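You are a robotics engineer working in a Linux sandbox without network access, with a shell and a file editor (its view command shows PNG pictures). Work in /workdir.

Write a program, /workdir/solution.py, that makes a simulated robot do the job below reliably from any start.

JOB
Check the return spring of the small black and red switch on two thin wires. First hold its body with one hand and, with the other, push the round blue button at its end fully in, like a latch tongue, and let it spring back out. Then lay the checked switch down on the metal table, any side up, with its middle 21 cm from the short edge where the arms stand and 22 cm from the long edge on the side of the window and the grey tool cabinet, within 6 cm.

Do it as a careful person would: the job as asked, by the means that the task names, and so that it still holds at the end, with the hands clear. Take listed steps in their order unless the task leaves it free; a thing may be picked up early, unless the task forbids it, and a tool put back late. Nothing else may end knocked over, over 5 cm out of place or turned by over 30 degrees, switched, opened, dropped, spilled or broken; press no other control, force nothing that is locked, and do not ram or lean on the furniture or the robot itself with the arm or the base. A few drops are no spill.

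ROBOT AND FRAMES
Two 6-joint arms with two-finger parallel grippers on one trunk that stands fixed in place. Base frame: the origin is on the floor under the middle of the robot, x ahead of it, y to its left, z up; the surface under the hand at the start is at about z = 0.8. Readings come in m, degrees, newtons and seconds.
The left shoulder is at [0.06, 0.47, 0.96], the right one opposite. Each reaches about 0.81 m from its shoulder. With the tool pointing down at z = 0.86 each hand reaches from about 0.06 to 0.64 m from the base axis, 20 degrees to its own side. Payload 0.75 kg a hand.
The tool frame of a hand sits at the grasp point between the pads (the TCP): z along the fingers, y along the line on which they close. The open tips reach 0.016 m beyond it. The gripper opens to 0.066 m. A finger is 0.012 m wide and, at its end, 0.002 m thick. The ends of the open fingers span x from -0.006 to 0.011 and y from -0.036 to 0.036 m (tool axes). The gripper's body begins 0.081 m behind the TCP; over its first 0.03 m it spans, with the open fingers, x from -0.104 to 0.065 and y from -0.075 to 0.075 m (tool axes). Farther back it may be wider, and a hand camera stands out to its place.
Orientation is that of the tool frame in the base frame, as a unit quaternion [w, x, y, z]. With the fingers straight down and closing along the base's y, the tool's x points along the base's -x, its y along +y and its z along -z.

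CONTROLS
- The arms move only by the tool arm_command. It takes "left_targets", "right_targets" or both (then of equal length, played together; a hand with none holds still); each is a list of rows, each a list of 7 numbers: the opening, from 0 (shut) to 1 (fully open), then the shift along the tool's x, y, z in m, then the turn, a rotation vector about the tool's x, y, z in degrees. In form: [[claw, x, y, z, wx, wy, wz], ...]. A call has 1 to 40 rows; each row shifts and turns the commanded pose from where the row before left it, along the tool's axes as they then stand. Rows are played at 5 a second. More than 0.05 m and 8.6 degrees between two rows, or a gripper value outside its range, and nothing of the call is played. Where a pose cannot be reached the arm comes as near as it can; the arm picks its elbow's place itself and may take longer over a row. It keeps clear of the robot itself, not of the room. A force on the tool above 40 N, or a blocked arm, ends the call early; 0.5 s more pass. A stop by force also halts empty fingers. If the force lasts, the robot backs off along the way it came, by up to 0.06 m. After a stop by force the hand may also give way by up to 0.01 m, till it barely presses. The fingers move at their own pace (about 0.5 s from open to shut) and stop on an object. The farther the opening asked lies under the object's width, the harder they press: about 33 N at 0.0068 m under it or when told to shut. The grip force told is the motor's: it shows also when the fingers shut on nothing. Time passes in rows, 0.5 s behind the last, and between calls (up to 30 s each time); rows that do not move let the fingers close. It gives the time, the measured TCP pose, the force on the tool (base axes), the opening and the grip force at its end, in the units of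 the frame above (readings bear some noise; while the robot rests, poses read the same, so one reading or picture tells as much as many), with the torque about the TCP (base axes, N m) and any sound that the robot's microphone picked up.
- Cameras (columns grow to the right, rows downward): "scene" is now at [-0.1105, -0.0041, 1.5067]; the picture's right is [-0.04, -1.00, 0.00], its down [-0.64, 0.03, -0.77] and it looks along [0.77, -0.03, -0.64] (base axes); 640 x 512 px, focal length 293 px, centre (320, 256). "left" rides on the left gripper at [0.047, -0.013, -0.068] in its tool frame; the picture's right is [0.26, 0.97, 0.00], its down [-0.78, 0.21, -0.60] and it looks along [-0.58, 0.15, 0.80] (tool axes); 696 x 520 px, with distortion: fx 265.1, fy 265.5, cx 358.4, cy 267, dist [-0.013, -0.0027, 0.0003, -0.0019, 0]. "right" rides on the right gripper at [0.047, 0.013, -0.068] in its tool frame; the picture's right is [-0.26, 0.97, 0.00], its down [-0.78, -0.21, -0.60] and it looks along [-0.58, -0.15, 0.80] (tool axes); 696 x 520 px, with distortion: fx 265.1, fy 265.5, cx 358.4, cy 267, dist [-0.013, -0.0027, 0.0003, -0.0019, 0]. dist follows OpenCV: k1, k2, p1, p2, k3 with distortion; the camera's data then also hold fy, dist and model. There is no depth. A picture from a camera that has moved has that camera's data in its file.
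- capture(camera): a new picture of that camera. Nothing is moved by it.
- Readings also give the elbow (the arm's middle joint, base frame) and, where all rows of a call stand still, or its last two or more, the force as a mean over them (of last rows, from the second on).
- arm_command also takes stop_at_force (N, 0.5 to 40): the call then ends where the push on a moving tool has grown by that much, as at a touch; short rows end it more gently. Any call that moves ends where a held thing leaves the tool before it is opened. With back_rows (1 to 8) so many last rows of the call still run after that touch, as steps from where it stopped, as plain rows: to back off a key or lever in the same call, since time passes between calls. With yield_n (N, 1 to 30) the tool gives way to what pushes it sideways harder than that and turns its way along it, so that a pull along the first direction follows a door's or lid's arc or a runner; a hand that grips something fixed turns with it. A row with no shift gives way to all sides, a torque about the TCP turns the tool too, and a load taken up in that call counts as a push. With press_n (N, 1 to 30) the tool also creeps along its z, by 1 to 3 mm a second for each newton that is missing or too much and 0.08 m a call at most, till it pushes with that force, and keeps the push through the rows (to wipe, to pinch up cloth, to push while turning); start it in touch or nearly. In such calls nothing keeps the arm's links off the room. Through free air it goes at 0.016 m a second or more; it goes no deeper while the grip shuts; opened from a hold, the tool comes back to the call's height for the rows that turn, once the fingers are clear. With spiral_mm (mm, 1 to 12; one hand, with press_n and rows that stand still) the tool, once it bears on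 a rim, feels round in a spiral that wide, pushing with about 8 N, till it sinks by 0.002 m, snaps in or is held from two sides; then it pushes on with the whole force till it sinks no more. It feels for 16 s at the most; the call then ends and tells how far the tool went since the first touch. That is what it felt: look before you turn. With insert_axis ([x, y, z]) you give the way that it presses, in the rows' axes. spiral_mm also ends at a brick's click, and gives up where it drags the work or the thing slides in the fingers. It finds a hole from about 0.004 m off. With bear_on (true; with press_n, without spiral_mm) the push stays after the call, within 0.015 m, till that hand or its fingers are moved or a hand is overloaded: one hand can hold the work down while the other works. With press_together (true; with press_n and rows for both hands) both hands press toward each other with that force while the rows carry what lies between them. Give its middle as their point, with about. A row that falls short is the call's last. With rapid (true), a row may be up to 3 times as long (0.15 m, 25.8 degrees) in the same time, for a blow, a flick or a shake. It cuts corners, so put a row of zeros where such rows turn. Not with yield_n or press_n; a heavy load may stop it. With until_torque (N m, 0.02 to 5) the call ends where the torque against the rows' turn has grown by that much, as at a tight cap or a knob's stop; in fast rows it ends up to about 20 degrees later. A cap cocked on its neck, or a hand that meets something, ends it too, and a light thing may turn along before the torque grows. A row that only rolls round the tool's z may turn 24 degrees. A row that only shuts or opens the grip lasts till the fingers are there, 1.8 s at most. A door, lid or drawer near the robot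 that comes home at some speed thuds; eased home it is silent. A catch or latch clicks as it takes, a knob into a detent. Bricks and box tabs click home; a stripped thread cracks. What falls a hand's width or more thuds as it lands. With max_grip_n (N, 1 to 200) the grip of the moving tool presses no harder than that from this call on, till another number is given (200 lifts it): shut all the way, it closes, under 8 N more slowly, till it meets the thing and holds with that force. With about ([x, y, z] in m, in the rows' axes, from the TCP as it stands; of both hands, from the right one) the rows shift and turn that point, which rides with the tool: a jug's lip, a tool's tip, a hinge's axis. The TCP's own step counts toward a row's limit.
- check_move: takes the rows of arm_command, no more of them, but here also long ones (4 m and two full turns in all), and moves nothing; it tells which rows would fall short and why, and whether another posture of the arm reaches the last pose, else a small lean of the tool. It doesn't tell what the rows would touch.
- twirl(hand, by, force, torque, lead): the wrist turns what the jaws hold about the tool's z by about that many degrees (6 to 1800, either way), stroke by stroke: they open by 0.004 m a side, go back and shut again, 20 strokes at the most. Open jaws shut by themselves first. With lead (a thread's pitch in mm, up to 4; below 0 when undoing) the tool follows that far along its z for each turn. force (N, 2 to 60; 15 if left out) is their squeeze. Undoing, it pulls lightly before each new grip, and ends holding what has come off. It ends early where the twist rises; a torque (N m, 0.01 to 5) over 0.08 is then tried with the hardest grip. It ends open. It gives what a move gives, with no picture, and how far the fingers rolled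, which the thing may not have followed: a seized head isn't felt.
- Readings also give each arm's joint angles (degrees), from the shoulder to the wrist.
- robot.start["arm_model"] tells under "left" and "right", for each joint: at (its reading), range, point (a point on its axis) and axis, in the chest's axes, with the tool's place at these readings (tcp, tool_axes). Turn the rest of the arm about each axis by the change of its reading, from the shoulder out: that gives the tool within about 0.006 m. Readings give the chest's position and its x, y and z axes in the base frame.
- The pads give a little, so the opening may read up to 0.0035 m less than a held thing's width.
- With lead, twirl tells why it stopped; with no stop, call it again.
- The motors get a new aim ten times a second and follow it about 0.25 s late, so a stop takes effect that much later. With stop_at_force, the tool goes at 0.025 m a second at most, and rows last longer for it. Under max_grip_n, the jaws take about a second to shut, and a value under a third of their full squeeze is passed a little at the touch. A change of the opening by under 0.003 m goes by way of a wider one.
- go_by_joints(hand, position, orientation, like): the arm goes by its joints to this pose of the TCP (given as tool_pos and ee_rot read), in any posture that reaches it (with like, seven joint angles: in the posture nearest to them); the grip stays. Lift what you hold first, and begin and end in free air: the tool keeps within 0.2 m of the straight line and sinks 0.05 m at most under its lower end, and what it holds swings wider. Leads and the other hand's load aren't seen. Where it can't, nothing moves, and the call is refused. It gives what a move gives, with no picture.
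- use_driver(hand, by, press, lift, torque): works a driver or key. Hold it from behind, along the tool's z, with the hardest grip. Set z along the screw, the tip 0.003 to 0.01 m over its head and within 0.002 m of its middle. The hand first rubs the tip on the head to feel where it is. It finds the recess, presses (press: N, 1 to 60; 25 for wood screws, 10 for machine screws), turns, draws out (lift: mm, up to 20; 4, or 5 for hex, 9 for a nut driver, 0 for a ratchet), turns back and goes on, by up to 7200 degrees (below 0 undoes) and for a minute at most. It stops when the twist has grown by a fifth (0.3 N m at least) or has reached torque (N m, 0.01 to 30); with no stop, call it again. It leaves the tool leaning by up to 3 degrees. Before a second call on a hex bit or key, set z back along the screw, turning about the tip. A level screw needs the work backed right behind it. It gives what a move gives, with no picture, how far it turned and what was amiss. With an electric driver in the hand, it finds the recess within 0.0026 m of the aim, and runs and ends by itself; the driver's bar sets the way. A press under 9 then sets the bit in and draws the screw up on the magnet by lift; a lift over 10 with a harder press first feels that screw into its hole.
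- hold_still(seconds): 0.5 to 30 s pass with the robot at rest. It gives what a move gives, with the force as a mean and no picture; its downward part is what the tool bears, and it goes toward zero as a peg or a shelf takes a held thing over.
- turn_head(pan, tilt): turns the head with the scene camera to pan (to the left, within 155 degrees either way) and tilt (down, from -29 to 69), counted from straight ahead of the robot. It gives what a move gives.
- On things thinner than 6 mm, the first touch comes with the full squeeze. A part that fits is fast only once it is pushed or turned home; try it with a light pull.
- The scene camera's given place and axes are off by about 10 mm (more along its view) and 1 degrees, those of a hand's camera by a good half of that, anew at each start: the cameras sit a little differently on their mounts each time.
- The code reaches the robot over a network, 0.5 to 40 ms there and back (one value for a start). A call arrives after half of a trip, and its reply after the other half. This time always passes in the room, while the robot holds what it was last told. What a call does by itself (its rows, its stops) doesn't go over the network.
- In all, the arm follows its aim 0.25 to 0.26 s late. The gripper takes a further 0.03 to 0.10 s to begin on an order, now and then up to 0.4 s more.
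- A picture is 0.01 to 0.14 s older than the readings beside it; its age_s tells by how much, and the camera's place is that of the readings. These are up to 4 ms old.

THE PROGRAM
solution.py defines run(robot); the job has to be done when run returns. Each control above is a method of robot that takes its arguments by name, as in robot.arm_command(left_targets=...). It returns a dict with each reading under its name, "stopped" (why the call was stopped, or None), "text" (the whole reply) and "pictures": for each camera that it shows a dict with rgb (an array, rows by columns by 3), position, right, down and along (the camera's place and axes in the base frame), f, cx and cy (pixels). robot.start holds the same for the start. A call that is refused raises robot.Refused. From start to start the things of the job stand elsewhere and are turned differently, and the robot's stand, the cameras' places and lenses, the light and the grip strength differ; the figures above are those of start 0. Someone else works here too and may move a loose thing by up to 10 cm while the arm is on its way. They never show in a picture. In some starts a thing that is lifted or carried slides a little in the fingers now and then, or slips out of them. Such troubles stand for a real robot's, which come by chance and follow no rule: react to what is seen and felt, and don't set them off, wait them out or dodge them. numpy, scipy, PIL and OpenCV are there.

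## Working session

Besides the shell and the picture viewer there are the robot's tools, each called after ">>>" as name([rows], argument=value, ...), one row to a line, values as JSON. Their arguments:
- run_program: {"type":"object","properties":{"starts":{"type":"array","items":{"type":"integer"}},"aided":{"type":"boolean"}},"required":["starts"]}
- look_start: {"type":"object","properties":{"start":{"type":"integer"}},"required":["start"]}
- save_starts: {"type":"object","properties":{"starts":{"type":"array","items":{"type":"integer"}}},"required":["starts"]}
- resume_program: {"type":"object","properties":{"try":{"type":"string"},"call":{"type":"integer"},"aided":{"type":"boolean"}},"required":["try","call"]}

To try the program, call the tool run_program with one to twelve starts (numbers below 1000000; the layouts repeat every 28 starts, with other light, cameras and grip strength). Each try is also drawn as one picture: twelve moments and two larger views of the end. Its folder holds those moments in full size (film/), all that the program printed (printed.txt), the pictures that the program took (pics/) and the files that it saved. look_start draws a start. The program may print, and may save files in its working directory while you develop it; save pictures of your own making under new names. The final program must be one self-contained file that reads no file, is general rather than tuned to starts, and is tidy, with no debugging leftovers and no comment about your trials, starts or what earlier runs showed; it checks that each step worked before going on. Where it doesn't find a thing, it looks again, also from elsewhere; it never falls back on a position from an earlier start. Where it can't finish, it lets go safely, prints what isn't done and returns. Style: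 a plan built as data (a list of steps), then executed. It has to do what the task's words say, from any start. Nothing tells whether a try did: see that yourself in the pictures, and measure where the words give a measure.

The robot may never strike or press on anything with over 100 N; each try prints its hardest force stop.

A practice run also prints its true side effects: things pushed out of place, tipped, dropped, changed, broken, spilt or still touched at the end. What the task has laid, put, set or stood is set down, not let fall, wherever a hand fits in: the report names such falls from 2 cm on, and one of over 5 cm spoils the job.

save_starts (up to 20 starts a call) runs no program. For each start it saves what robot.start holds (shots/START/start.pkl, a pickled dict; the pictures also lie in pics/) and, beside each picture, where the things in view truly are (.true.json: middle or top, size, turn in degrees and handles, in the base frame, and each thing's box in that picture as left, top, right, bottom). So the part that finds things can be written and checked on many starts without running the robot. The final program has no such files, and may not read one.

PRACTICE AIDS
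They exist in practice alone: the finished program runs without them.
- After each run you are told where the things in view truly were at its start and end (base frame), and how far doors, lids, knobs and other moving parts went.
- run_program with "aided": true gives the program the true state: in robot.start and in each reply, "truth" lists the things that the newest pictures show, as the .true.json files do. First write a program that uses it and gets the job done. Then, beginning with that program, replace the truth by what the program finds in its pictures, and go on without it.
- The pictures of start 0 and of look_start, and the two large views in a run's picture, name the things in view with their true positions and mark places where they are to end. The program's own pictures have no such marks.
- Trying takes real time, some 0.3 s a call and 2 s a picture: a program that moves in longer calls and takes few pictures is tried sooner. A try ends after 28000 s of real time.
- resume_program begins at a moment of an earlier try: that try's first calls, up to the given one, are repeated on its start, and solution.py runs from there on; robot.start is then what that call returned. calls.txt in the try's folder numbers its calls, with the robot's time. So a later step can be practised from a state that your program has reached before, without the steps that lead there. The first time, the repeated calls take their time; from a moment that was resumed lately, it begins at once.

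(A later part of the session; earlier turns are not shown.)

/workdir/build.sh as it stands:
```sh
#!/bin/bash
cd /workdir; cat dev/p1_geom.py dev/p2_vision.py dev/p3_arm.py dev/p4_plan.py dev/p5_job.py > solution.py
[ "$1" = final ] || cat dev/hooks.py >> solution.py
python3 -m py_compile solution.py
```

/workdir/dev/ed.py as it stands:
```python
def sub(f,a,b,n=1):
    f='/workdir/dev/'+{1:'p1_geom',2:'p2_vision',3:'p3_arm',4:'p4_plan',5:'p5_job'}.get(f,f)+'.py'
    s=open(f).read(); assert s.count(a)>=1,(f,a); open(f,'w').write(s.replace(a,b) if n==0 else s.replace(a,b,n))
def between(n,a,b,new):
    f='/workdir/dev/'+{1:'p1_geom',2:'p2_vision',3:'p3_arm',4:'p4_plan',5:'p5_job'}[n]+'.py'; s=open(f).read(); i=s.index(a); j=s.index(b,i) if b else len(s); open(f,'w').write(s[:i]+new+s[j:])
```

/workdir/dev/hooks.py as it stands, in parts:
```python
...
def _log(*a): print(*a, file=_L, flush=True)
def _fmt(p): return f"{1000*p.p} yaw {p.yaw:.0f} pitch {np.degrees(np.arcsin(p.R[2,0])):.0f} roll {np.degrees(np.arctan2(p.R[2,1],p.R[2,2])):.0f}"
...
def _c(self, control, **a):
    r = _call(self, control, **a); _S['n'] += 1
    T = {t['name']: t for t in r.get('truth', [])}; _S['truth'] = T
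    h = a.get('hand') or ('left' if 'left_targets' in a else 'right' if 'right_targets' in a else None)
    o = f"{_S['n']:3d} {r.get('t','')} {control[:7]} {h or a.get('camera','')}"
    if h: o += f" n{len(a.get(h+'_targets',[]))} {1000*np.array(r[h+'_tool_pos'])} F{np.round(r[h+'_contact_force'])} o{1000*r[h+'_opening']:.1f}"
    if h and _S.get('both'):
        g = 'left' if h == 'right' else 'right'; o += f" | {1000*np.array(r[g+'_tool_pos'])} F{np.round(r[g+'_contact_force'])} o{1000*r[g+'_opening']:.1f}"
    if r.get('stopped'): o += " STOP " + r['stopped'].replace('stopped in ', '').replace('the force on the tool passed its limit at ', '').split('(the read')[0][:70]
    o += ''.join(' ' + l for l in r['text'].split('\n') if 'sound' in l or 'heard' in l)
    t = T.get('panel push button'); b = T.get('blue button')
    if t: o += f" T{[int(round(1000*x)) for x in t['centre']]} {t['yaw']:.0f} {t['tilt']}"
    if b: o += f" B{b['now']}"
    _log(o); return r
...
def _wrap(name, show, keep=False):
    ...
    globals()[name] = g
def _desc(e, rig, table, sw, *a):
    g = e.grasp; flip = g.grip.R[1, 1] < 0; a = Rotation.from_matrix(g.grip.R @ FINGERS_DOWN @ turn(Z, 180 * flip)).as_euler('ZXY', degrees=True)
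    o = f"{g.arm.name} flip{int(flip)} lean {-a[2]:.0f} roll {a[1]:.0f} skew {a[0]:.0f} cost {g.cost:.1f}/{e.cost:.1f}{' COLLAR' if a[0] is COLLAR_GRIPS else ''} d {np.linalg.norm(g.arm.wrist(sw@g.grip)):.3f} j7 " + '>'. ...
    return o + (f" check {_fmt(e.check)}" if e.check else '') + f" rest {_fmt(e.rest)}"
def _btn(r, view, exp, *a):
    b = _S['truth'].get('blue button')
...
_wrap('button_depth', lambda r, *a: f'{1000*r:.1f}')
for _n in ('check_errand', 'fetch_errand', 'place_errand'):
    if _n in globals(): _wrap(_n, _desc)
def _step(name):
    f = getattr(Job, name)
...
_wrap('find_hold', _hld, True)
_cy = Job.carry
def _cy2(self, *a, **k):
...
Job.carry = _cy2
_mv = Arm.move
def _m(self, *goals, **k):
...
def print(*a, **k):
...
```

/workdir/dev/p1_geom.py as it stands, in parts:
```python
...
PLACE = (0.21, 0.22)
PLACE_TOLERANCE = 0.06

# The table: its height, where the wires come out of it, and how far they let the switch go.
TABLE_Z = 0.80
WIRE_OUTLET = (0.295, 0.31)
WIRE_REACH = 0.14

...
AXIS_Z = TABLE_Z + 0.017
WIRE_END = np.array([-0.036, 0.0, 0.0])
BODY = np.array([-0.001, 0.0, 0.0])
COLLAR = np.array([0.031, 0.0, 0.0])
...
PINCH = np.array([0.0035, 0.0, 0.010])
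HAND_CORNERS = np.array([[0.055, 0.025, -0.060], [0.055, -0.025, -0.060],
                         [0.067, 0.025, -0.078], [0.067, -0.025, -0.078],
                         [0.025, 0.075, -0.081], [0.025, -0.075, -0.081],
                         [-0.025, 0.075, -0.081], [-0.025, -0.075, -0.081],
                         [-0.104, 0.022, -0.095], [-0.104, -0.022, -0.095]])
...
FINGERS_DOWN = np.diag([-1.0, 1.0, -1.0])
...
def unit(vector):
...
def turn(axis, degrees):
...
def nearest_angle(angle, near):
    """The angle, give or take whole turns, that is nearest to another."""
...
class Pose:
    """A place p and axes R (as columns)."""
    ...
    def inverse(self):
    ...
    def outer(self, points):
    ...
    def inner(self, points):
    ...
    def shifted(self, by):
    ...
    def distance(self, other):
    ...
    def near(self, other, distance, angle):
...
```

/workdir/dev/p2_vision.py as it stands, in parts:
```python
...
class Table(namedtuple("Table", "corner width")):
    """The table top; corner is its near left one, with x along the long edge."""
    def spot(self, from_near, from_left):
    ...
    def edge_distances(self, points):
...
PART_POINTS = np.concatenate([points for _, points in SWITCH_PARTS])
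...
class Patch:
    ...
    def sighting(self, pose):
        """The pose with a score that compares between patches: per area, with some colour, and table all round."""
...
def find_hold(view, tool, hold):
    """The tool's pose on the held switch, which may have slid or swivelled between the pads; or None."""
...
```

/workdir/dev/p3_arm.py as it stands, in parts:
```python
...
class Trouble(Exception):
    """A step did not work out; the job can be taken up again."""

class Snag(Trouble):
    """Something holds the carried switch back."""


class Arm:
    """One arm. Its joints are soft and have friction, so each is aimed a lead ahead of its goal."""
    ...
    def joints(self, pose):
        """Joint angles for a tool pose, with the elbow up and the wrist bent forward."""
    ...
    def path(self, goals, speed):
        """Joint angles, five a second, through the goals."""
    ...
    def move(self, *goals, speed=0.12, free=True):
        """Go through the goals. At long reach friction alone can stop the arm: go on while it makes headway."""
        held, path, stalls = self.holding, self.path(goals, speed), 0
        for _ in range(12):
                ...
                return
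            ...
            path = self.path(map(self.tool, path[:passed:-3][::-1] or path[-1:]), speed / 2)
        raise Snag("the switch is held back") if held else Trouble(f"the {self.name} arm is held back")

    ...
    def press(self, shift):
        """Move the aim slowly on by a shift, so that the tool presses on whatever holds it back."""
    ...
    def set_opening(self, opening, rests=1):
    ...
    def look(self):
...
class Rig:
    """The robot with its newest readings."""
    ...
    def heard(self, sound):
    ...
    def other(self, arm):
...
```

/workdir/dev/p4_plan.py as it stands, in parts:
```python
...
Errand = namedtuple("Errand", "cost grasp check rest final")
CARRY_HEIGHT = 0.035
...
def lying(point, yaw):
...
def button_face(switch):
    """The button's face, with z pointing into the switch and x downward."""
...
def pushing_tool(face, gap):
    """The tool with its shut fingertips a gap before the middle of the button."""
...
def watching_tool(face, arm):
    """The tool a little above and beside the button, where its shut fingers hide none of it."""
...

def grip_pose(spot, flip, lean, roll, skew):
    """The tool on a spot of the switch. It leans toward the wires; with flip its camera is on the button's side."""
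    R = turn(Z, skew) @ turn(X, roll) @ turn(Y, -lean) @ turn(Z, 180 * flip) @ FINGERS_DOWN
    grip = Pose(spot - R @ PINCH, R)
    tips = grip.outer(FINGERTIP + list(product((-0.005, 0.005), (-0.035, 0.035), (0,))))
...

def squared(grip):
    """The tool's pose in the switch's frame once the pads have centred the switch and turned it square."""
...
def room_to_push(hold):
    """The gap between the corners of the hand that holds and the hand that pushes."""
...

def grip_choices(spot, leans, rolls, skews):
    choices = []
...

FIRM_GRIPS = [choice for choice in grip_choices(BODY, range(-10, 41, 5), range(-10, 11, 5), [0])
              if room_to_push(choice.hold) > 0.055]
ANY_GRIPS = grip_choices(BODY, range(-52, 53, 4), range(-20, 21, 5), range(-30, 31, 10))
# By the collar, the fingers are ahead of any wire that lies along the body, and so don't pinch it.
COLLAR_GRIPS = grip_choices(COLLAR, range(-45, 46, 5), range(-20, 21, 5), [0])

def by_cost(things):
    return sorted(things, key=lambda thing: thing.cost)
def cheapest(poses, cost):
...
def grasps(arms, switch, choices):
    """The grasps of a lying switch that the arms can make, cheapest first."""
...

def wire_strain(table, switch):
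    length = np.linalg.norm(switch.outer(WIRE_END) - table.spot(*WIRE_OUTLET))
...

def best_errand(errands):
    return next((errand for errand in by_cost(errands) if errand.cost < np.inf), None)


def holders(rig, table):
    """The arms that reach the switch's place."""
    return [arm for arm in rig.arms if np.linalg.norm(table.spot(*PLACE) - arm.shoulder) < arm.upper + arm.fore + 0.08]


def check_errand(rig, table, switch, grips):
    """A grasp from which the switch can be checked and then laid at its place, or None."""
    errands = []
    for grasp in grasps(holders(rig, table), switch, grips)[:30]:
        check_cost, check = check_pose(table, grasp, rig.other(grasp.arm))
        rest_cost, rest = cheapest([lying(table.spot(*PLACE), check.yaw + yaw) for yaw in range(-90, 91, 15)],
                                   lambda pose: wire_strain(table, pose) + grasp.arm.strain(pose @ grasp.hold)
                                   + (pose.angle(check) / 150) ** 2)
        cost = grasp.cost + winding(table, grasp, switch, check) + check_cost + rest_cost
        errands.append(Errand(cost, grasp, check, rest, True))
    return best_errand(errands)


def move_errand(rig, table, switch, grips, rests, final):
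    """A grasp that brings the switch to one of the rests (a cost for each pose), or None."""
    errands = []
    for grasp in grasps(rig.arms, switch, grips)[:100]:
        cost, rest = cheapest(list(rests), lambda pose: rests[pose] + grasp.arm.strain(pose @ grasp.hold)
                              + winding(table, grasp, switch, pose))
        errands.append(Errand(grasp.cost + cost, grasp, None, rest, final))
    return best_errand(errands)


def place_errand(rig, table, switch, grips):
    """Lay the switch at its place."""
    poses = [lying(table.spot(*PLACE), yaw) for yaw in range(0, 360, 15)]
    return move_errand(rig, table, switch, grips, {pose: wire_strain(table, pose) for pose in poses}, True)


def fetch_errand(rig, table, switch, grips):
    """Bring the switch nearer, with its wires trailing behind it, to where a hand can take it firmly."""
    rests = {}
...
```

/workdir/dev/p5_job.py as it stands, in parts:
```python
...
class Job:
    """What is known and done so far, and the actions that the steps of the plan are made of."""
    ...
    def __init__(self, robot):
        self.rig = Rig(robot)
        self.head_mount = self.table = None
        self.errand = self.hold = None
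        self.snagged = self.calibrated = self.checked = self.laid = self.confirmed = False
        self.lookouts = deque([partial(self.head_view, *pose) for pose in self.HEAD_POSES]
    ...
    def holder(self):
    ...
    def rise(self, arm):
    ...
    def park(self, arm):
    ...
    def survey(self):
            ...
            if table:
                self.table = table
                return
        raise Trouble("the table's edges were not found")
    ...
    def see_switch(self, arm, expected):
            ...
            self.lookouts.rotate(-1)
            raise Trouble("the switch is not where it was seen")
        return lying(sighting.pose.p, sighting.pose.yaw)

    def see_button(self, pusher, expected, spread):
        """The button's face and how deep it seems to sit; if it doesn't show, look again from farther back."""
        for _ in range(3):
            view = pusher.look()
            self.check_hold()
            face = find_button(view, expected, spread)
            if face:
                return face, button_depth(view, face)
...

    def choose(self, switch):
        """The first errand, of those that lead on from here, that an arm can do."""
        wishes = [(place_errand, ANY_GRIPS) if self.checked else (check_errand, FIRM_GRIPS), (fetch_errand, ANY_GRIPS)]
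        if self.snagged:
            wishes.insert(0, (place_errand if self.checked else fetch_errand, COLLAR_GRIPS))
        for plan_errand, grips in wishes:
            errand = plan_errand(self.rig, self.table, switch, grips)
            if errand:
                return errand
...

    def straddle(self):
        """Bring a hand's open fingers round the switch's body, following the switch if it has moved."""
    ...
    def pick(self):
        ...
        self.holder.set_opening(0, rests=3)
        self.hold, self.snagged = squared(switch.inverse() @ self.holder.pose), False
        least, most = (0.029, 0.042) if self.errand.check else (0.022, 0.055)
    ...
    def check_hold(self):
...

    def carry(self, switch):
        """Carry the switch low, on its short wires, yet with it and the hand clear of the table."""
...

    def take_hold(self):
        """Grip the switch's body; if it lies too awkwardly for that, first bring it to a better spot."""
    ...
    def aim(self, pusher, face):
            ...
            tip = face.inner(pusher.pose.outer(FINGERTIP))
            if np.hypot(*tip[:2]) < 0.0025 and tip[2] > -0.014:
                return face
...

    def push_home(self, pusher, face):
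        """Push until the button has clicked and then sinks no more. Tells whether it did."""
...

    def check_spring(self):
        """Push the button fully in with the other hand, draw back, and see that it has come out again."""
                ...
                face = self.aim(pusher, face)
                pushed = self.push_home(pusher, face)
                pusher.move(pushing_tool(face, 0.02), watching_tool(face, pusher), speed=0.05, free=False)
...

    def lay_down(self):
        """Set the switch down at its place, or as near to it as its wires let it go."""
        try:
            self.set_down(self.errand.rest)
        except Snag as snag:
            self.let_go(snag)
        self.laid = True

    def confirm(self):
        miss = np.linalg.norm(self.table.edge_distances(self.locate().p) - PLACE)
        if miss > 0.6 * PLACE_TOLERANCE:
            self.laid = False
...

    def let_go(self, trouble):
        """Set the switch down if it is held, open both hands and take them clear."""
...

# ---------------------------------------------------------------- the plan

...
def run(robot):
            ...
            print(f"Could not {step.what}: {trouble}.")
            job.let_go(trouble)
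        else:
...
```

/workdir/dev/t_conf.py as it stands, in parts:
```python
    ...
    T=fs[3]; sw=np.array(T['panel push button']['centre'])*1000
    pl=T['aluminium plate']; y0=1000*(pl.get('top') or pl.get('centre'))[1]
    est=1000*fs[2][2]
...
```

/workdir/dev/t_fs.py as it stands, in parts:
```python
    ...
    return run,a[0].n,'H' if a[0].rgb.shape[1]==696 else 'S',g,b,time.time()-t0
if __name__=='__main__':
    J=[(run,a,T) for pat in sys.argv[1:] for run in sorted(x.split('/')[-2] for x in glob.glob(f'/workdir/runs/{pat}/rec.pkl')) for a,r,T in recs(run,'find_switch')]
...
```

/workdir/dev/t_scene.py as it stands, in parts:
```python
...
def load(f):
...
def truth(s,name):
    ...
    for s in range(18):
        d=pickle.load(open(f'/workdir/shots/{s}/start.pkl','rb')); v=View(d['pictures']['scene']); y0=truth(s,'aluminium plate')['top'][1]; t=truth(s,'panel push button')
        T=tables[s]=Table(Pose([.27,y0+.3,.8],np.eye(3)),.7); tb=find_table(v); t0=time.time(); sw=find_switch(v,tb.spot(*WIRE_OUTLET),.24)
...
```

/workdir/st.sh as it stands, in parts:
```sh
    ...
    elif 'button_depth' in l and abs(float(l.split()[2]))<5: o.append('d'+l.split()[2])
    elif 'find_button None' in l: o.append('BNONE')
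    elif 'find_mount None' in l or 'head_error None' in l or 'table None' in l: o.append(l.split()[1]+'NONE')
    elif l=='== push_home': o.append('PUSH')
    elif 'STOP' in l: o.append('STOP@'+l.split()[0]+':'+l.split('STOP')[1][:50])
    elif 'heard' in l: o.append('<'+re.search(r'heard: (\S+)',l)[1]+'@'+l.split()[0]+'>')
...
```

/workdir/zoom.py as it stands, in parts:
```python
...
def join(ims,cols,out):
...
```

```bash
cd /workdir && cp -r dev dev_bak1 && python3 - <<'E'
import sys; sys.path.insert(0,'dev')
from ed import *
sub(1,'''# The table: its height, where the wires come out of it, and how far they let the switch go.''','''# The table: its height, where the wires come out of it, and how long they are.''')
sub(1,'WIRE_REACH = 0.14','WIRE_LENGTH = 0.16')
between(4,'# By the collar, the fingers','def by_cost','\n\n')
sub(4,'''def grip_pose(spot, flip, lean, roll, skew):
    """The tool on a spot of the switch. It leans''','''def grip_pose(flip, lean, roll, skew):
    """The tool on the switch's body. It leans''')
sub(4,'Pose(spot - R @ PINCH, R)','Pose(BODY - R @ PINCH, R)')
sub(4,'def grip_choices(spot, ','def grip_choices(')
sub(4,'grip_pose(spot, flip','grip_pose(flip')
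sub(4,'grip_choices(BODY, ','grip_choices(',0)
between(4,'def wire_strain',None,'''def best_errand(errands):
    return next((errand for errand in by_cost(errands) if errand.cost < np.inf), None)


def holding_tool(arm, switch, hold):
    """The tool that holds the switch at a pose; if the arm can't do that, the switch is tipped as little as it must."""
    bottom = switch.outer(PART_POINTS)[:, 2].min()
    for angle in sorted(range(-90, 91, 5), key=abs):
        tipped = Pose(switch.p, switch.R @ turn(Y, angle))
        tool = tipped.shifted(Z * (bottom - tipped.outer(PART_POINTS)[:, 2].min())) @ hold
        if arm.strain(tool) < np.inf:
            return tool
    raise Trouble(f"the {arm.name} arm cannot bring the switch there")


class Wires:
    """The switch's wires. Where they run along or under it they can be caught at its side, which shortens them."""

    CATCHES = np.array([WIRE_END] + [part + side * Y for part in (BODY, COLLAR) for side in (-0.015, 0.015)])

    def __init__(self, outlet):
        self.outlet = outlet
        self.suspect = np.arange(len(self.CATCHES)) == 0

    def spans(self, switch):
        return np.linalg.norm(switch.outer(self.CATCHES) - self.outlet, axis=1)

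    def lengths(self, switch):
        """How long a wire has to be if it runs by way of each catch."""
        return self.CATCHES[:, 0] - WIRE_END[0] + self.spans(switch)

    def observe(self, switch):
        """Suspect the catches that lie toward the outlet, and rule out those that would not let the switch lie so."""
        self.suspect |= self.spans(switch) < self.spans(switch)[0] - 0.01
        self.suspect[1:] &= self.lengths(switch)[1:] < WIRE_LENGTH + 0.02

    def suspect_all(self):
        self.suspect[:] = True

    def length(self, switch):
        return self.lengths(switch)[self.suspect].max()

    def strain(self, switch):
        return 2 * (self.length(switch) / WIRE_LENGTH) ** 6

    def inward(self, switch):
        return unit((self.outlet - switch.p) * [1, 1, 0])

    def eased(self, switch):
        """The pose, a little nearer to the outlet if the wires might not reach it."""
        return switch.shifted(self.inward(switch) * np.clip(self.length(switch) - WIRE_LENGTH, 0, 0.015))

    def winding(self, grasp, start, end):
        """Long turns twist the wires, and sweeping the switch's far end past their outlet winds them round it."""
        moved = grasp.arm.joints(end @ grasp.hold) - grasp.arm.joints(start @ grasp.grip)
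        outlets = np.array([switch.inner(self.outlet) for switch in (start, end)])
        first, last = np.degrees(np.arctan2(outlets[:, 1], outlets[:, 0]))
        turned = nearest_angle(end.yaw - start.yaw, moved[0] - moved[5])
        bearings = np.cos(np.radians(np.linspace(first, nearest_angle(last, first - turned), 20)))
        past_button = bearings.max() - bearings[0] if bearings.max() > max(0.97, bearings[-1] + 0.2) else 0
        past_tail = bearings[0] - bearings.min() if bearings.min() < min(-0.97, bearings[-1] - 0.1) else 0
        return (moved[5] / 200) ** 2 + 4 * min(past_button, 1) + 2 * past_tail * self.suspect[-2:].all()


class Planner:
    """Weighs grasps and poses by the strain that they put on the arms and the wires."""

    def __init__(self, rig, table):
        self.rig, self.table, self.place = rig, table, table.spot(*PLACE)
        self.wires = Wires(table.spot(*WIRE_OUTLET))
        self.holders = [arm for arm in rig.arms
                        if np.linalg.norm(self.place - arm.shoulder) < arm.upper + arm.fore + 0.08]

    def check_poses(self, pusher):
        """Poses low over the table with the button raised toward the hand that pushes, each with its cost."""
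        poses = {}
        for along, across, yaw, pitch in product((0.19, 0.22, 0.25), (0.23, 0.27, 0.31, 0.35),
                                                 (90, 110, 130), (22, 32, 42)):
            pose = Pose(self.table.spot(along, across) + CARRY_HEIGHT * Z,
                        turn(Z, np.sign(pusher.shoulder[1]) * yaw) @ turn(Y, -pitch))
            face = button_face(pose)
            poses[pose] = (self.wires.strain(pose) + ((pitch - 32) / 60) ** 2
                           + 3 * pusher.strain(pushing_tool(face, -0.025)) + pusher.strain(watching_tool(face, pusher)))
        return poses

    def final_rests(self):
        poses = [lying(self.place, yaw) for yaw in range(0, 360, 15)]
        return {self.wires.eased(pose): self.wires.strain(pose) for pose in poses}

    def handy_rests(self):
        """Poses between the outlet and the robot from which a hand can take the switch firmly, each with its cost."""
        poses = {}
        for bearing, out, aside in product((170, 185, 200), (0.085, 0.12), range(-180, 180, 15)):
            pose = lying(self.wires.outlet + out * turn(Z, bearing)[:, 0], bearing + aside)
            poses[pose] = (self.wires.strain(pose) + (aside / 150) ** 2
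                           + min(choice.cost + 2 * arm.strain(pose @ choice.grip)
                                 for arm, choice in product(self.holders, FIRM_GRIPS)))
        return poses

    def best_move(self, grasp, start, poses):
        """Which of the poses (each with its cost) the grasp brings the switch to most easily, and at what cost."""
        def cost(pose):
            strain = poses[pose] + 2 * grasp.arm.strain(pose @ grasp.hold)
            return strain + self.wires.winding(grasp, start, pose) if strain < np.inf else strain

        return cheapest(list(poses), cost)

    def check_errand(self, switch):
        """A firm grasp in which the switch can be checked and then laid at its place, or None."""
        errands, rests = [], self.final_rests()
        for arm in self.holders:
            checks = self.check_poses(self.rig.other(arm))
            for grasp in grasps([arm], switch, FIRM_GRIPS)[:40]:
                check_cost, check = self.best_move(grasp, switch, checks)
                rest_cost, rest = self.best_move(grasp, check, rests)
                errands.append(Errand(grasp.cost + check_cost + rest_cost, grasp, check, rest, True))
        return best_errand(errands)

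    def move_errand(self, switch, final):
        """Any grasp that brings the switch to its place (final) or to where it is handier, or None."""
        errands, rests = [], self.final_rests() if final else self.handy_rests()
        for grasp in grasps(self.rig.arms, switch, ANY_GRIPS)[:100]:
            cost, rest = self.best_move(grasp, switch, rests)
            errands.append(Errand(grasp.cost + cost, grasp, None, rest, final))
        return best_errand(errands)

    def errand(self, switch, checked):
        """What to do next with the lying switch, or None if no hand reaches it."""
        self.wires.observe(switch)
        direct = self.move_errand(switch, final=True) if checked else self.check_errand(switch)
        return direct or self.move_errand(switch, final=False)

    def nearest_rest(self, arm, hold, checked):
        """Where to set the held switch down at once: off the outlet, and off its place till it is checked."""
        switch = arm.pose @ hold.inverse()

        def cost(pose):
            amiss = [0.06 - np.linalg.norm(pose.p - self.wires.outlet),
                     0 if checked else PLACE_TOLERANCE + 0.02 - np.linalg.norm(pose.p - self.place)]
            return (min(arm.strain(pose @ hold), 5) + self.wires.strain(pose) + (pose.distance(switch) / 0.05) ** 2
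                    + np.sum(np.maximum(amiss, 0) / 0.01))

        shifts = np.linspace(-0.06, 0.06, 13)
        return cheapest([lying(switch.p + [x, y, 0], switch.yaw) for x, y in product(shifts, shifts)], cost)[1]

''')
sub(4,'''FIRM_GRIPS = [choice for choice in grip_choices(range(-10, 41, 5), range(-10, 11, 5), [0])
              if room_to_push(choice.hold) > 0.055]''','''FIRM_GRIPS = [choice._replace(cost=choice.cost + 10 * max(0, 0.05 - choice.hold.R[0, 2]) ** 2)
              for choice in grip_choices(range(-10, 41, 5), range(-10, 11, 5), [0])
              if room_to_push(choice.hold) > 0.055]''')
E
cat > dev/t_plan.py <<'E'
exec(''.join(open(f'/workdir/dev/{n}.py').read() for n in ('p1_geom','p2_vision','p3_arm','p4_plan')))
import pickle,json,time,types,sys
sys.path.insert(0,'/workdir/dev'); from t_scene import truth
np.set_printoptions(precision=2,suppress=True,linewidth=200)
def desc(e,sw,P):
    if e is None: return 'NONE'
    W=P.wires
    def b(p): o=p.inner(W.outlet); return f'{np.degrees(np.arctan2(o[1],o[0])):.0f}/{1000*W.length(p):.0f}'
    g=e.grasp; flip=int(g.grip.R[1,1]<0); a=Rotation.from_matrix(g.grip.R@FINGERS_DOWN@turn(Z,180*flip)).as_euler('ZXY',degrees=True)
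    ps=[p for p in (sw,e.check,e.rest) if p]
    o=''.join('x' if s else '.' for s in W.suspect[1:])+f" {g.arm.name} f{flip} l{-a[2]:.0f} r{a[1]:.0f} s{a[0]:.0f} c{g.cost:.1f}/{e.cost:.1f} j7 "+'>'.join(f'{g.arm.joints(p@g.grip)[5]:.0f}' for p in ps)+' b '+' > '.join(map(b,ps))
    if e.check: o+=f" check {P.table.edge_distances(e.check.p)} y{e.check.yaw:.0f} p{np.degrees(np.arcsin(e.check.R[2,0])):.0f}"
    return o+f" rest {P.table.edge_distances(e.rest.p)} {e.rest.yaw:.0f}"
def planner(y0,s=0):
    d=pickle.load(open(f'/workdir/shots/{s}/start.pkl','rb'))
    return Planner(Rig(types.SimpleNamespace(start=d)),Table(Pose([.27,y0+.3,.8],np.eye(3)),.7))
def one(s):
    y0=truth(s,'aluminium plate')['top'][1]; t=truth(s,'panel push button'); P=planner(y0,s); sw=lying(t['centre'],t['yaw']); t0=time.time(); o=f"{s} {y0} {t['yaw']:.0f} "
    for _ in range(3):
        e=P.errand(sw,False); o+=desc(e,sw,P)
        if e is None or e.final: break
        sw=e.rest; o+='\n        '
    return o+f' {time.time()-t0:.1f}s'
if __name__=='__main__':
    from multiprocessing import Pool
    for o in Pool(4).map(one,range(18)): print(o)
E
nproc; cd dev && OMP_NUM_THREADS=1 python3 t_plan.py
```

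```text
2
0 0.1 180 x... right f0 l-36 r0 s-0 c0.4/1.0 j7 -117>-148 b -85/164 > 165/124 rest [0.22 0.34] -145
        x... left f1 l-0 r5 s-0 c0.2/2.1 j7 -78>-80>71 b 165/124 > 129/103 > -122/146 check [0.25 0.31] y-110 p42 rest [0.21 0.22] 75 4.8s
1 -0.1 24 .... right f0 l40 r5 s-0 c1.1/1.7 j7 33>-102>-84 b -120/124 > -153/68 > -152/94 check [0.25 0.23] y90 p22 rest [0.21 0.22] 105 0.3s
2 0.05 45 .... left f1 l10 r-5 s-0 c0.2/1.3 j7 99>-83>-38 b -142/110 > 97/75 > 133/102 check [0.25 0.27] y-110 p42 rest [0.21 0.22] 180 1.5s
3 0.15 94 xxxx left f1 l-40 r-5 s-0 c0.6/2.5 j7 73>117 b -3/154 > -30/139 rest [0.22 0.34] 50
        xxxx left f0 l10 r0 s-0 c0.0/6.3 j7 -96>103>19 b -30/139 > 127/155 > -2/160 check [0.25 0.31] y-110 p32 rest [0.21 0.22] -45 6.9s
4 0.1 -174 x... right f0 l-36 r0 s-0 c0.4/1.0 j7 -126>-148 b -85/166 > 165/124 rest [0.22 0.34] -145
        x... left f1 l-0 r5 s-0 c0.2/2.1 j7 -78>-80>71 b 165/124 > 129/103 > -122/146 check [0.25 0.31] y-110 p42 rest [0.21 0.22] 75 4.9s
5 0.0 -13 .... right f1 l36 r0 s-0 c0.4/1.7 j7 -111>-87 b 127/114 > 45/113 rest [0.22 0.34] -25
        xxxx left f0 l25 r-5 s0 c0.4/4.1 j7 -32>82>11 b 45/148 > 62/144 > -2/160 check [0.25 0.27] y-90 p22 rest [0.21 0.22] -45 4.3s
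6 -0.1 72 xxxx right f0 l25 r0 s-0 c0.2/8.3 j7 -60>-103>75 b 50/158 > -123/153 > -32/162 check [0.25 0.31] y110 p22 rest [0.22 0.23] -15 1.1s
7 -0.1 51 .x.. right f1 l25 r0 s-0 c0.2/3.0 j7 141>86>105 b 81/162 > -138/115 > -152/160 check [0.25 0.27] y90 p22 rest [0.21 0.22] 105 1.2s
8 -0.1 91 xxxx right f1 l30 r-10 s-0 c0.9/8.4 j7 95>66>-109 b 51/156 > -155/171 > -32/162 check [0.25 0.27] y110 p22 rest [0.22 0.23] -15 0.6s
9 0.1 -112 .... left f1 l5 r0 s-0 c0.0/0.3 j7 -112>-104>-32 b 119/143 > 139/49 > 133/102 check [0.25 0.35] y-90 p32 rest [0.21 0.22] 180 1.7s
10 0.05 -98 .... left f0 l40 r10 s0 c1.1/1.7 j7 80>120>128 b 159/45 > 138/50 > 88/130 check [0.25 0.35] y-90 p22 rest [0.21 0.22] -135 0.3s
11 0.1 -159 .... left f1 l-0 r5 s-0 c0.1/0.4 j7 -64>-80>-15 b 176/61 > 129/45 > 148/95 check [0.25 0.31] y-110 p42 rest [0.21 0.22] 165 0.9s
12 0.1 84 x.x. left f1 l0 r-5 s-0 c0.4/5.1 j7 52>-115>-151 b -71/119 > 106/148 > 13/160 check [0.25 0.31] y-90 p22 rest [0.21 0.22] -60 0.5s
13 0.05 -79 .... right f0 l-28 r5 s-10 c0.6/1.0 j7 106>149 b 176/101 > 120/74 rest [0.22 0.34] -100
        .... left f0 l20 r5 s-0 c0.2/0.6 j7 64>93>124 b 120/74 > 139/49 > 103/121 check [0.25 0.35] y-90 p32 rest [0.21 0.22] -150 4.3s
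14 0.1 -31 x... left f0 l10 r0 s-0 c0.0/4.7 j7 7>75>-24 b -66/162 > 106/104 > -32/156 check [0.25 0.31] y-90 p22 rest [0.21 0.22] -15 1.4s
15 0.0 27 .... left f0 l44 r-15 s-20 c3.2/4.7 j7 -71>31 b -167/97 > 30/118 rest [0.21 0.32] -25
        xxxx left f0 l20 r-5 s-0 c0.2/3.9 j7 -28>75>9 b 30/139 > 62/144 > -2/160 check [0.25 0.27] y-90 p22 rest [0.21 0.22] -45 2.9s
16 0.0 -104 .... right f0 l-28 r0 s-0 c0.2/0.8 j7 116>112 b -148/122 > 90/92 rest [0.21 0.32] -85
        .x.x left f1 l25 r0 s-0 c0.2/2.4 j7 -131>-93>-128 b 90/144 > 62/124 > 28/156 check [0.25 0.27] y-90 p22 rest [0.21 0.22] -75 2.9s
17 0.15 -67 .... left f0 l48 r15 s10 c3.4/3.6 j7 30>132 b -178/133 > 150/57 rest [0.22 0.34] -130
        .... left f1 l10 r0 s-0 c0.0/0.3 j7 -83>-86>-13 b 150/57 > 125/77 > 148/95 check [0.22 0.35] y-90 p32 rest [0.21 0.22] 165 2.2s
```

```bash
cd /workdir && ls dev && sed -n 1,100p dev/p4_plan.py | tail -55 && grep -n "Planner\|COLLAR_GRIPS\|nearest_rest" dev/p5_job.py dev/hooks.py
```

```text
ba.py
ed.py
fba.py
hooks.py
kin.py
mounts.pkl
p1_geom.py
p2_vision.py
p3_arm.py
p4_plan.py
p5_job.py
t_btn.py
t_conf.py
t_fs.py
t_plan.py
t_rec.py
t_scene.py
t_w.py
    tips = grip.outer(FINGERTIP + list(product((-0.005, 0.005), (-0.035, 0.035), (0,))))
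    return grip.shifted(Z * max(0, TABLE_Z + 0.005 - AXIS_Z - tips[:, 2].min()))


def squared(grip):
    """The tool's pose in the switch's frame once the pads have centred the switch and turned it square."""
    switch = grip.inverse()
    x, y = unit(switch.R[:, 0] * [1, 0, 1]), Y * np.sign(switch.R[1, 1])
    return Pose(switch.p * [1, 0, 1], np.column_stack([x, y, np.cross(x, y)])).inverse()


def room_to_push(hold):
    """The gap between the corners of the hand that holds and the hand that pushes."""
    pusher = pushing_tool(button_face(Pose(np.zeros(3), np.eye(3))), -BUTTON_TRAVEL)
    return np.linalg.norm(hold.outer(HAND_CORNERS) - pusher.outer(HAND_CORNERS)[:, None], axis=2).min()


def grip_choices(leans, rolls, skews):
    choices = []
    for flip, lean, roll, skew in product((0, 1), leans, rolls, skews):
        grip = grip_pose(flip, lean, roll, skew)
        choices.append(Grasp((lean / 60) ** 2 + (roll / 15) ** 2 + (skew / 20) ** 2, None, grip, squared(grip)))
    return choices


FIRM_GRIPS = [choice._replace(cost=choice.cost + 10 * max(0, 0.05 - choice.hold.R[0, 2]) ** 2)
              for choice in grip_choices(range(-10, 41, 5), range(-10, 11, 5), [0])
              if room_to_push(choice.hold) > 0.055]
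ANY_GRIPS = grip_choices(range(-52, 53, 4), range(-20, 21, 5), range(-30, 31, 10))


def by_cost(things):
    return sorted(things, key=lambda thing: thing.cost)


def cheapest(poses, cost):
    costs = [cost(pose) for pose in poses]
    return min(costs), poses[int(np.argmin(costs))]


def grasps(arms, switch, choices):
    """The grasps of a lying switch that the arms can make, cheapest first."""
    found = []
    for arm, choice in product(arms, choices):
        tool = switch @ choice.grip
        cost = choice.cost + arm.strain(tool)
        if cost < np.inf:
            cost += 0.5 * (arm.strain(hovering(tool)) + arm.strain(tool.shifted(0.01 * Z)))
        if cost < np.inf:
            found.append(choice._replace(cost=cost, arm=arm))
    return by_cost(found)


def best_errand(errands):
    return next((errand for errand in by_cost(errands) if errand.cost < np.inf), None)
dev/p5_job.py:125:            wishes.insert(0, (place_errand if self.checked else fetch_errand, COLLAR_GRIPS))
dev/p5_job.py:284:                rest = nearest_rest(self.table, arm, self.hold, self.checked)
dev/hooks.py:44:    o = f"{g.arm.name} flip{int(flip)} lean {-a[2]:.0f} roll {a[1]:.0f} skew {a[0]:.0f} cost {g.cost:.1f}/{e.cost:.1f}{' COLLAR' if a[0] is COLLAR_GRIPS else ''} d {np.linalg.norm(g.arm.wrist(sw@g.grip)):.3f} j7 " + '>'.join(f'{g.arm.joints(p@g.grip)[5]:.0f}' for p in (sw, e.check, e.rest) if p)
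```

```bash
cd /workdir && python3 - <<'E'
import sys; sys.path.insert(0,'dev')
from ed import *
sub(3,'''class Snag(Trouble):
    """Something holds the carried switch back."""''','''class Stall(Trouble):
    """Something holds an arm back."""''')
sub(3,'''raise Snag("the switch is held back") if held else Trouble(f"the {self.name} arm is held back")''','''raise Stall(f"the {self.name} arm is held back")''')
between(4,'    def observe(self, switch):','    def length(self, switch):','''    def facing(self, switch):
        """The catches that the wires pass on their way to the outlet."""
        return self.spans(switch) < self.spans(switch)[0] - 0.01

    def observe(self, switch, taut=False):
        """Suspect the catches that a pose speaks for, and rule out those that would not let the switch get there."""
        self.suspect |= self.facing(switch) | taut
        self.suspect[1:] &= self.lengths(switch)[1:] < WIRE_LENGTH + 0.02

''')
sub(4,'''(self.wires.strain(pose) + ((pitch - 32) / 60) ** 2
''','''(self.wires.strain(pose) + ((pitch - 32) / 60) ** 2 + ((along - 0.2) / 0.08) ** 2
''')
sub(4,'''            poses[pose] = (self.wires.strain(pose) + (aside / 150) ** 2
''','''            poses[pose] = (self.wires.strain(pose) + (aside / 150) ** 2
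                           + 3 * np.any(self.wires.facing(pose) & ~self.wires.suspect)
''')
# job
sub(5,'''        self.head_mount = self.table = None
        self.errand = self.hold = None
        self.snagged = self.calibrated''','''        self.head_mount = self.table = self.planner = None
        self.errand = self.hold = self.lying_z = None
        self.calibrated''')
sub(5,'''                self.table = table
''','''                self.table, self.planner = table, Planner(self.rig, table)
''')
sub(5,'''            raise Trouble("the switch is not where it was seen")
        return lying(sighting.pose.p, sighting.pose.yaw)
''','''            raise Trouble("the switch is not where it was seen")
        return lying(sighting.pose.p, sighting.pose.yaw).shifted(0.6 * np.clip(sighting.pose.p[2] - AXIS_Z, -0.008, 0.012) * Z)

    def see_hold(self):
        """Where the held switch is now; it may have slid or swivelled between the pads."""
        view = self.holder.look()
        self.check_hold()
        self.hold = find_hold(view, self.holder.pose, self.hold) or self.hold
        return self.holder.pose @ self.hold.inverse()
''')
between(5,'    def choose(self, switch):','    def straddle','''    def choose(self, switch):
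        errand = self.planner.errand(switch, self.checked)
        if errand is None:
            self.lookouts.rotate(-1)
            raise Trouble("no hand can reach the switch")
        return errand

''')
sub(5,'self.hold, self.snagged = squared(switch.inverse() @ self.holder.pose), False','self.hold, self.lying_z = squared(switch.inverse() @ self.holder.pose), switch.p[2]')
between(5,'    def carry(self, switch):','    def take_hold','''    def sweep(self, goal):
        """Move the holding hand low, for the wires are short, yet with it and the switch clear of the table."""
        arm = self.holder
        outline = np.vstack([self.hold.inner(PART_POINTS), HAND_CORNERS])
        lifted = arm.pose.shifted(Z * max(0, goal.p[2] - arm.pose.p[2]))
        way = [pose.shifted(Z * max(0, TABLE_Z + 0.025 - pose.outer(outline)[:, 2].min()))
               for pose in arm.between(lifted, goal, 4)[:-1]]
        with suppress(Stall):
            arm.move(lifted, *way, goal, speed=0.06)

    def carry(self, switch):
        """Carry the switch to a pose, giving way if its wires hold it back. Tells the pose that it has got to."""
        wires = self.planner.wires
        for _ in range(3):
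            goal = holding_tool(self.holder, switch, self.hold)
            wanted = goal @ self.hold.inverse()
            self.sweep(goal)
            seen = self.see_hold()
            lag = (seen.p - wanted.p) @ wires.inward(switch)
            if lag < 0.012 and seen.near(wanted, 0.025, 12):
                return switch
            wires.observe(seen, taut=True)
            switch = switch.shifted(wires.inward(switch) * np.clip(lag, 0.005, 0.025))
        raise Stall("the wires hold the switch back")

    def lower(self, rest):
        """Lower the switch till the table bears it, and only then let go."""
        arm = self.holder
        goal = holding_tool(arm, rest, self.hold).shifted((self.lying_z - AXIS_Z) * Z)
        for depth in (0.004, 0.008, 0.012):
            with suppress(Stall):
                arm.move(goal.shifted(-depth * Z), speed=0.04, free=False)
            if arm.pose.p[2] < goal.p[2] + depth - 0.002:
                arm.set_opening(arm.FULL_OPENING, rests=2)
                self.rise(arm)
                return
        raise Stall("the switch does not come down on the table")

    def set_down(self, rest, height=CARRY_HEIGHT):
        self.lower(self.carry(rest.shifted(height * Z)).shifted(-height * Z))

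''')
sub(5,'np.hypot(*tip[:2]) < 0.0025','np.hypot(*tip[:2]) < 0.003')
between(5,'    def push_home','    def check_spring','''    def push_home(self, pusher, face, braced):
        """Push until the button has clicked and then sinks no more. Tells whether it did.

        Braced, the holding hand leans against the fingertips: friction can stop an outstretched arm too early.
        """
        inward, steps_past_click, relaxed = face.R[:, 2], 0, self.holder.aim
        pusher.move(pushing_tool(face, 0), speed=0.02, free=False)
        clicked = self.rig.heard("click")
        for _ in range(10):
            before = (pusher.pose.p - self.holder.pose.p) @ inward
            stopped = self.holder.press(-0.005 * inward) if braced else pusher.press(0.005 * inward)
            self.check_hold()
            sunk = (pusher.pose.p - self.holder.pose.p) @ inward - before
            steps_past_click += clicked
            clicked = clicked or self.rig.heard("click")
            if stopped or steps_past_click >= 2 and sunk < 0.0007:
                break
        if braced:
            self.holder.press(self.holder.tool(relaxed).p - self.holder.tool(self.holder.aim).p)
        return steps_past_click >= 2

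''')
sub(5,'''            for _ in range(3):
                face, _ = self.see_button(pusher, face, 10)''','''            for braced in (False, True, False):
                face, _ = self.see_button(pusher, face, 10)''')
sub(5,'self.push_home(pusher, face)','self.push_home(pusher, face, braced)')
between(5,'    def lay_down','    def confirm','''    def lay_down(self):
        """Set the switch down at its place, or as near to it as its wires let it go."""
        _, rest = self.planner.best_move(self.errand.grasp, self.see_hold(), self.planner.final_rests())
        try:
            self.set_down(rest)
        except Stall:
            self.let_go()
        self.laid = True

''')
sub(5,'miss > 0.6 * PLACE_TOLERANCE','miss > 0.7 * PLACE_TOLERANCE')
between(5,'    def let_go','# ---------------------------------------------------------------- the plan','''    def let_go(self):
        """Set the switch down if it is held, open both hands and take them clear."""
        troubles = suppress(Trouble, self.rig.robot.Refused)
        for arm in sorted(self.rig.arms, key=lambda arm: arm.holding):
            if arm.holding:
                with troubles:
                    self.set_down(self.planner.nearest_rest(arm, self.hold, self.checked), 0.02)
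            if arm.holding:
                with troubles:
                    switch = self.see_hold()
                    self.lower(lying(switch.p, switch.yaw))
            with troubles:
                arm.set_opening(arm.FULL_OPENING, rests=2)
                self.park(arm)


''')
sub(5,'job.let_go(trouble)','job.let_go()')
h=open('dev/hooks.py').read()
i=h.index('def _desc'); j=h.index('def _btn')
h=h[:i]+'''def _desc(e, sw, P):
    if e is None: return 'NONE'
    W = P.wires
    def b(p): o = p.inner(W.outlet); return f'{np.degrees(np.arctan2(o[1],o[0])):.0f}/{1000*W.length(p):.0f}'
    g = e.grasp; flip = int(g.grip.R[1, 1] < 0); a = Rotation.from_matrix(g.grip.R @ FINGERS_DOWN @ turn(Z, 180 * flip)).as_euler('ZXY', degrees=True)
    ps = [p for p in (sw, e.check, e.rest) if p]
    o = ('check' if e.check else 'place' if e.final else 'fetch') + '_errand ' + ''.join('x' if s else '.' for s in W.suspect[1:]) + f" {g.arm.name} f{flip} l{-a[2]:.0f} r{a[1]:.0f} s{a[0]:.0f} c{g.cost:.1f}/{e.cost:.1f} b " + '>'.join(map(b, ps))
    return o + (f" check {_fmt(e.check)}" if e.check else '') + f" rest {_fmt(e.rest)}"
_er = Planner.errand
def _er2(self, sw, checked):
    e = _er(self, sw, checked); _log('    #', _desc(e, sw, self)); return e
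Planner.errand = _er2
'''+h[j:]
h=h.replace("""for _n in ('check_errand', 'fetch_errand', 'place_errand'):
    if _n in globals(): _wrap(_n, _desc)
""","")
i=h.index('_cy = Job.carry'); j=h.index('_mv = Arm.move'); h=h[:i]+h[j:]
open('dev/hooks.py','w').write(h)
s=open('st.sh').read()
s=s.replace("    elif 'find_button None'","    elif 'find_hold' in l: m=re.search(r'moved \\[([^\\]]*)\\] swivel (\\S+)',l); o.append('H(%.0f,%.0f,%s)'%(float(m[1].split()[0]),float(m[1].split()[2]),m[2]) if m else 'HNONE')\n    elif 'find_button None'").replace("l.split('STOP')[1][:50]","('LEFT' if 'left the' in l else l.split('STOP')[1].split('(')[1][0])")
open('st.sh','w').write(s)
E
./build.sh; cd dev && OMP_NUM_THREADS=1 python3 t_plan.py
```

```text
0 0.1 180 x... right f0 l-36 r0 s-0 c0.4/1.0 j7 -117>-148 b -85/164 > 165/124 rest [0.22 0.34] -145
        x... left f1 l-0 r5 s-0 c0.2/2.5 j7 -78>-80>71 b 165/124 > 129/103 > -122/146 check [0.25 0.31] y-110 p42 rest [0.21 0.22] 75 4.1s
1 -0.1 24 .... right f0 l40 r5 s-0 c1.1/1.8 j7 33>-100>-84 b -120/124 > -158/83 > -152/94 check [0.22 0.23] y110 p22 rest [0.21 0.22] 105 0.3s
2 0.05 45 .... left f1 l10 r-5 s-0 c0.2/1.4 j7 99>-83>-38 b -142/110 > 107/80 > 133/102 check [0.22 0.31] y-90 p42 rest [0.21 0.22] 180 1.1s
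3 0.15 94 xxxx left f1 l-40 r-5 s-0 c0.6/2.5 j7 73>117 b -3/154 > -30/139 rest [0.22 0.34] 50
        xxxx left f0 l10 r0 s-0 c0.0/6.7 j7 -96>103>19 b -30/139 > 127/155 > -2/160 check [0.25 0.31] y-110 p32 rest [0.21 0.22] -45 6.8s
4 0.1 -174 x... right f0 l-36 r0 s-0 c0.4/1.0 j7 -126>-148 b -85/166 > 165/124 rest [0.22 0.34] -145
        x... left f1 l-0 r5 s-0 c0.2/2.5 j7 -78>-80>71 b 165/124 > 129/103 > -122/146 check [0.25 0.31] y-110 p42 rest [0.21 0.22] 75 4.1s
5 0.0 -13 .... right f1 l36 r0 s-0 c0.4/2.3 j7 -111>94 b 127/114 > -120/107 rest [0.18 0.29] 110
        .... left f1 l-10 r0 s-0 c0.5/1.4 j7 22>-119>-48 b -120/107 > 107/80 > 133/102 check [0.22 0.31] y-90 p42 rest [0.21 0.22] 180 3.5s
6 -0.1 72 xxxx right f0 l25 r0 s-0 c0.2/8.7 j7 -60>-103>75 b 50/158 > -123/153 > -32/162 check [0.25 0.31] y110 p22 rest [0.22 0.23] -15 1.2s
7 -0.1 51 .x.. right f1 l25 r0 s-0 c0.2/3.4 j7 141>86>105 b 81/162 > -138/115 > -152/160 check [0.25 0.27] y90 p22 rest [0.21 0.22] 105 1.1s
8 -0.1 91 xxxx right f1 l30 r-10 s-0 c0.9/8.7 j7 95>66>-109 b 51/156 > -155/171 > -32/162 check [0.25 0.27] y110 p22 rest [0.22 0.23] -15 0.6s
9 0.1 -112 .... left f1 l10 r0 s-0 c0.0/0.4 j7 -108>-94>-17 b 119/143 > 125/77 > 148/95 check [0.22 0.35] y-90 p32 rest [0.21 0.22] 165 1.4s
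10 0.05 -98 .... left f0 l40 r10 s0 c1.1/1.8 j7 80>117>128 b 159/45 > 142/68 > 88/130 check [0.22 0.35] y-110 p22 rest [0.21 0.22] -135 0.2s
11 0.1 -159 .... left f1 l-0 r5 s-0 c0.1/0.5 j7 -64>-92>-15 b 176/61 > 125/77 > 148/95 check [0.22 0.35] y-90 p42 rest [0.21 0.22] 165 0.8s
12 0.1 84 x.x. left f1 l0 r-5 s-0 c0.4/5.5 j7 52>-115>-151 b -71/119 > 106/148 > 13/160 check [0.25 0.31] y-90 p22 rest [0.21 0.22] -60 0.5s
13 0.05 -79 .... right f0 l-28 r5 s-10 c0.6/1.0 j7 106>149 b 176/101 > 120/74 rest [0.22 0.34] -100
        .... left f0 l20 r5 s-0 c0.2/0.7 j7 64>98>124 b 120/74 > 125/77 > 103/121 check [0.22 0.35] y-90 p32 rest [0.21 0.22] -150 3.9s
14 0.1 -31 x... left f0 l10 r0 s-0 c0.0/5.0 j7 7>75>-24 b -66/162 > 106/104 > -32/156 check [0.25 0.31] y-90 p22 rest [0.21 0.22] -15 1.3s
15 0.0 27 .... left f1 l40 r-15 s-20 c3.5/5.4 j7 115>-96 b -167/97 > 120/107 rest [0.18 0.32] -115
        .... left f0 l25 r5 s-0 c0.3/1.3 j7 79>98>98 b 120/107 > 125/77 > 73/138 check [0.22 0.35] y-90 p32 rest [0.21 0.22] -120 2.4s
16 0.0 -104 .... right f0 l-28 r0 s-0 c0.2/0.9 j7 116>150 b -148/122 > 120/107 rest [0.18 0.32] -115
        .... left f0 l25 r5 s-0 c0.3/1.3 j7 79>98>98 b 120/107 > 125/77 > 73/138 check [0.22 0.35] y-90 p32 rest [0.21 0.22] -120 2.8s
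17 0.15 -67 .... left f0 l48 r15 s10 c3.4/3.6 j7 30>132 b -178/133 > 150/57 rest [0.22 0.34] -130
        .... left f1 l10 r0 s-0 c0.0/0.3 j7 -83>-86>-13 b 150/57 > 125/77 > 148/95 check [0.22 0.35] y-90 p32 rest [0.21 0.22] 165 1.9s
```

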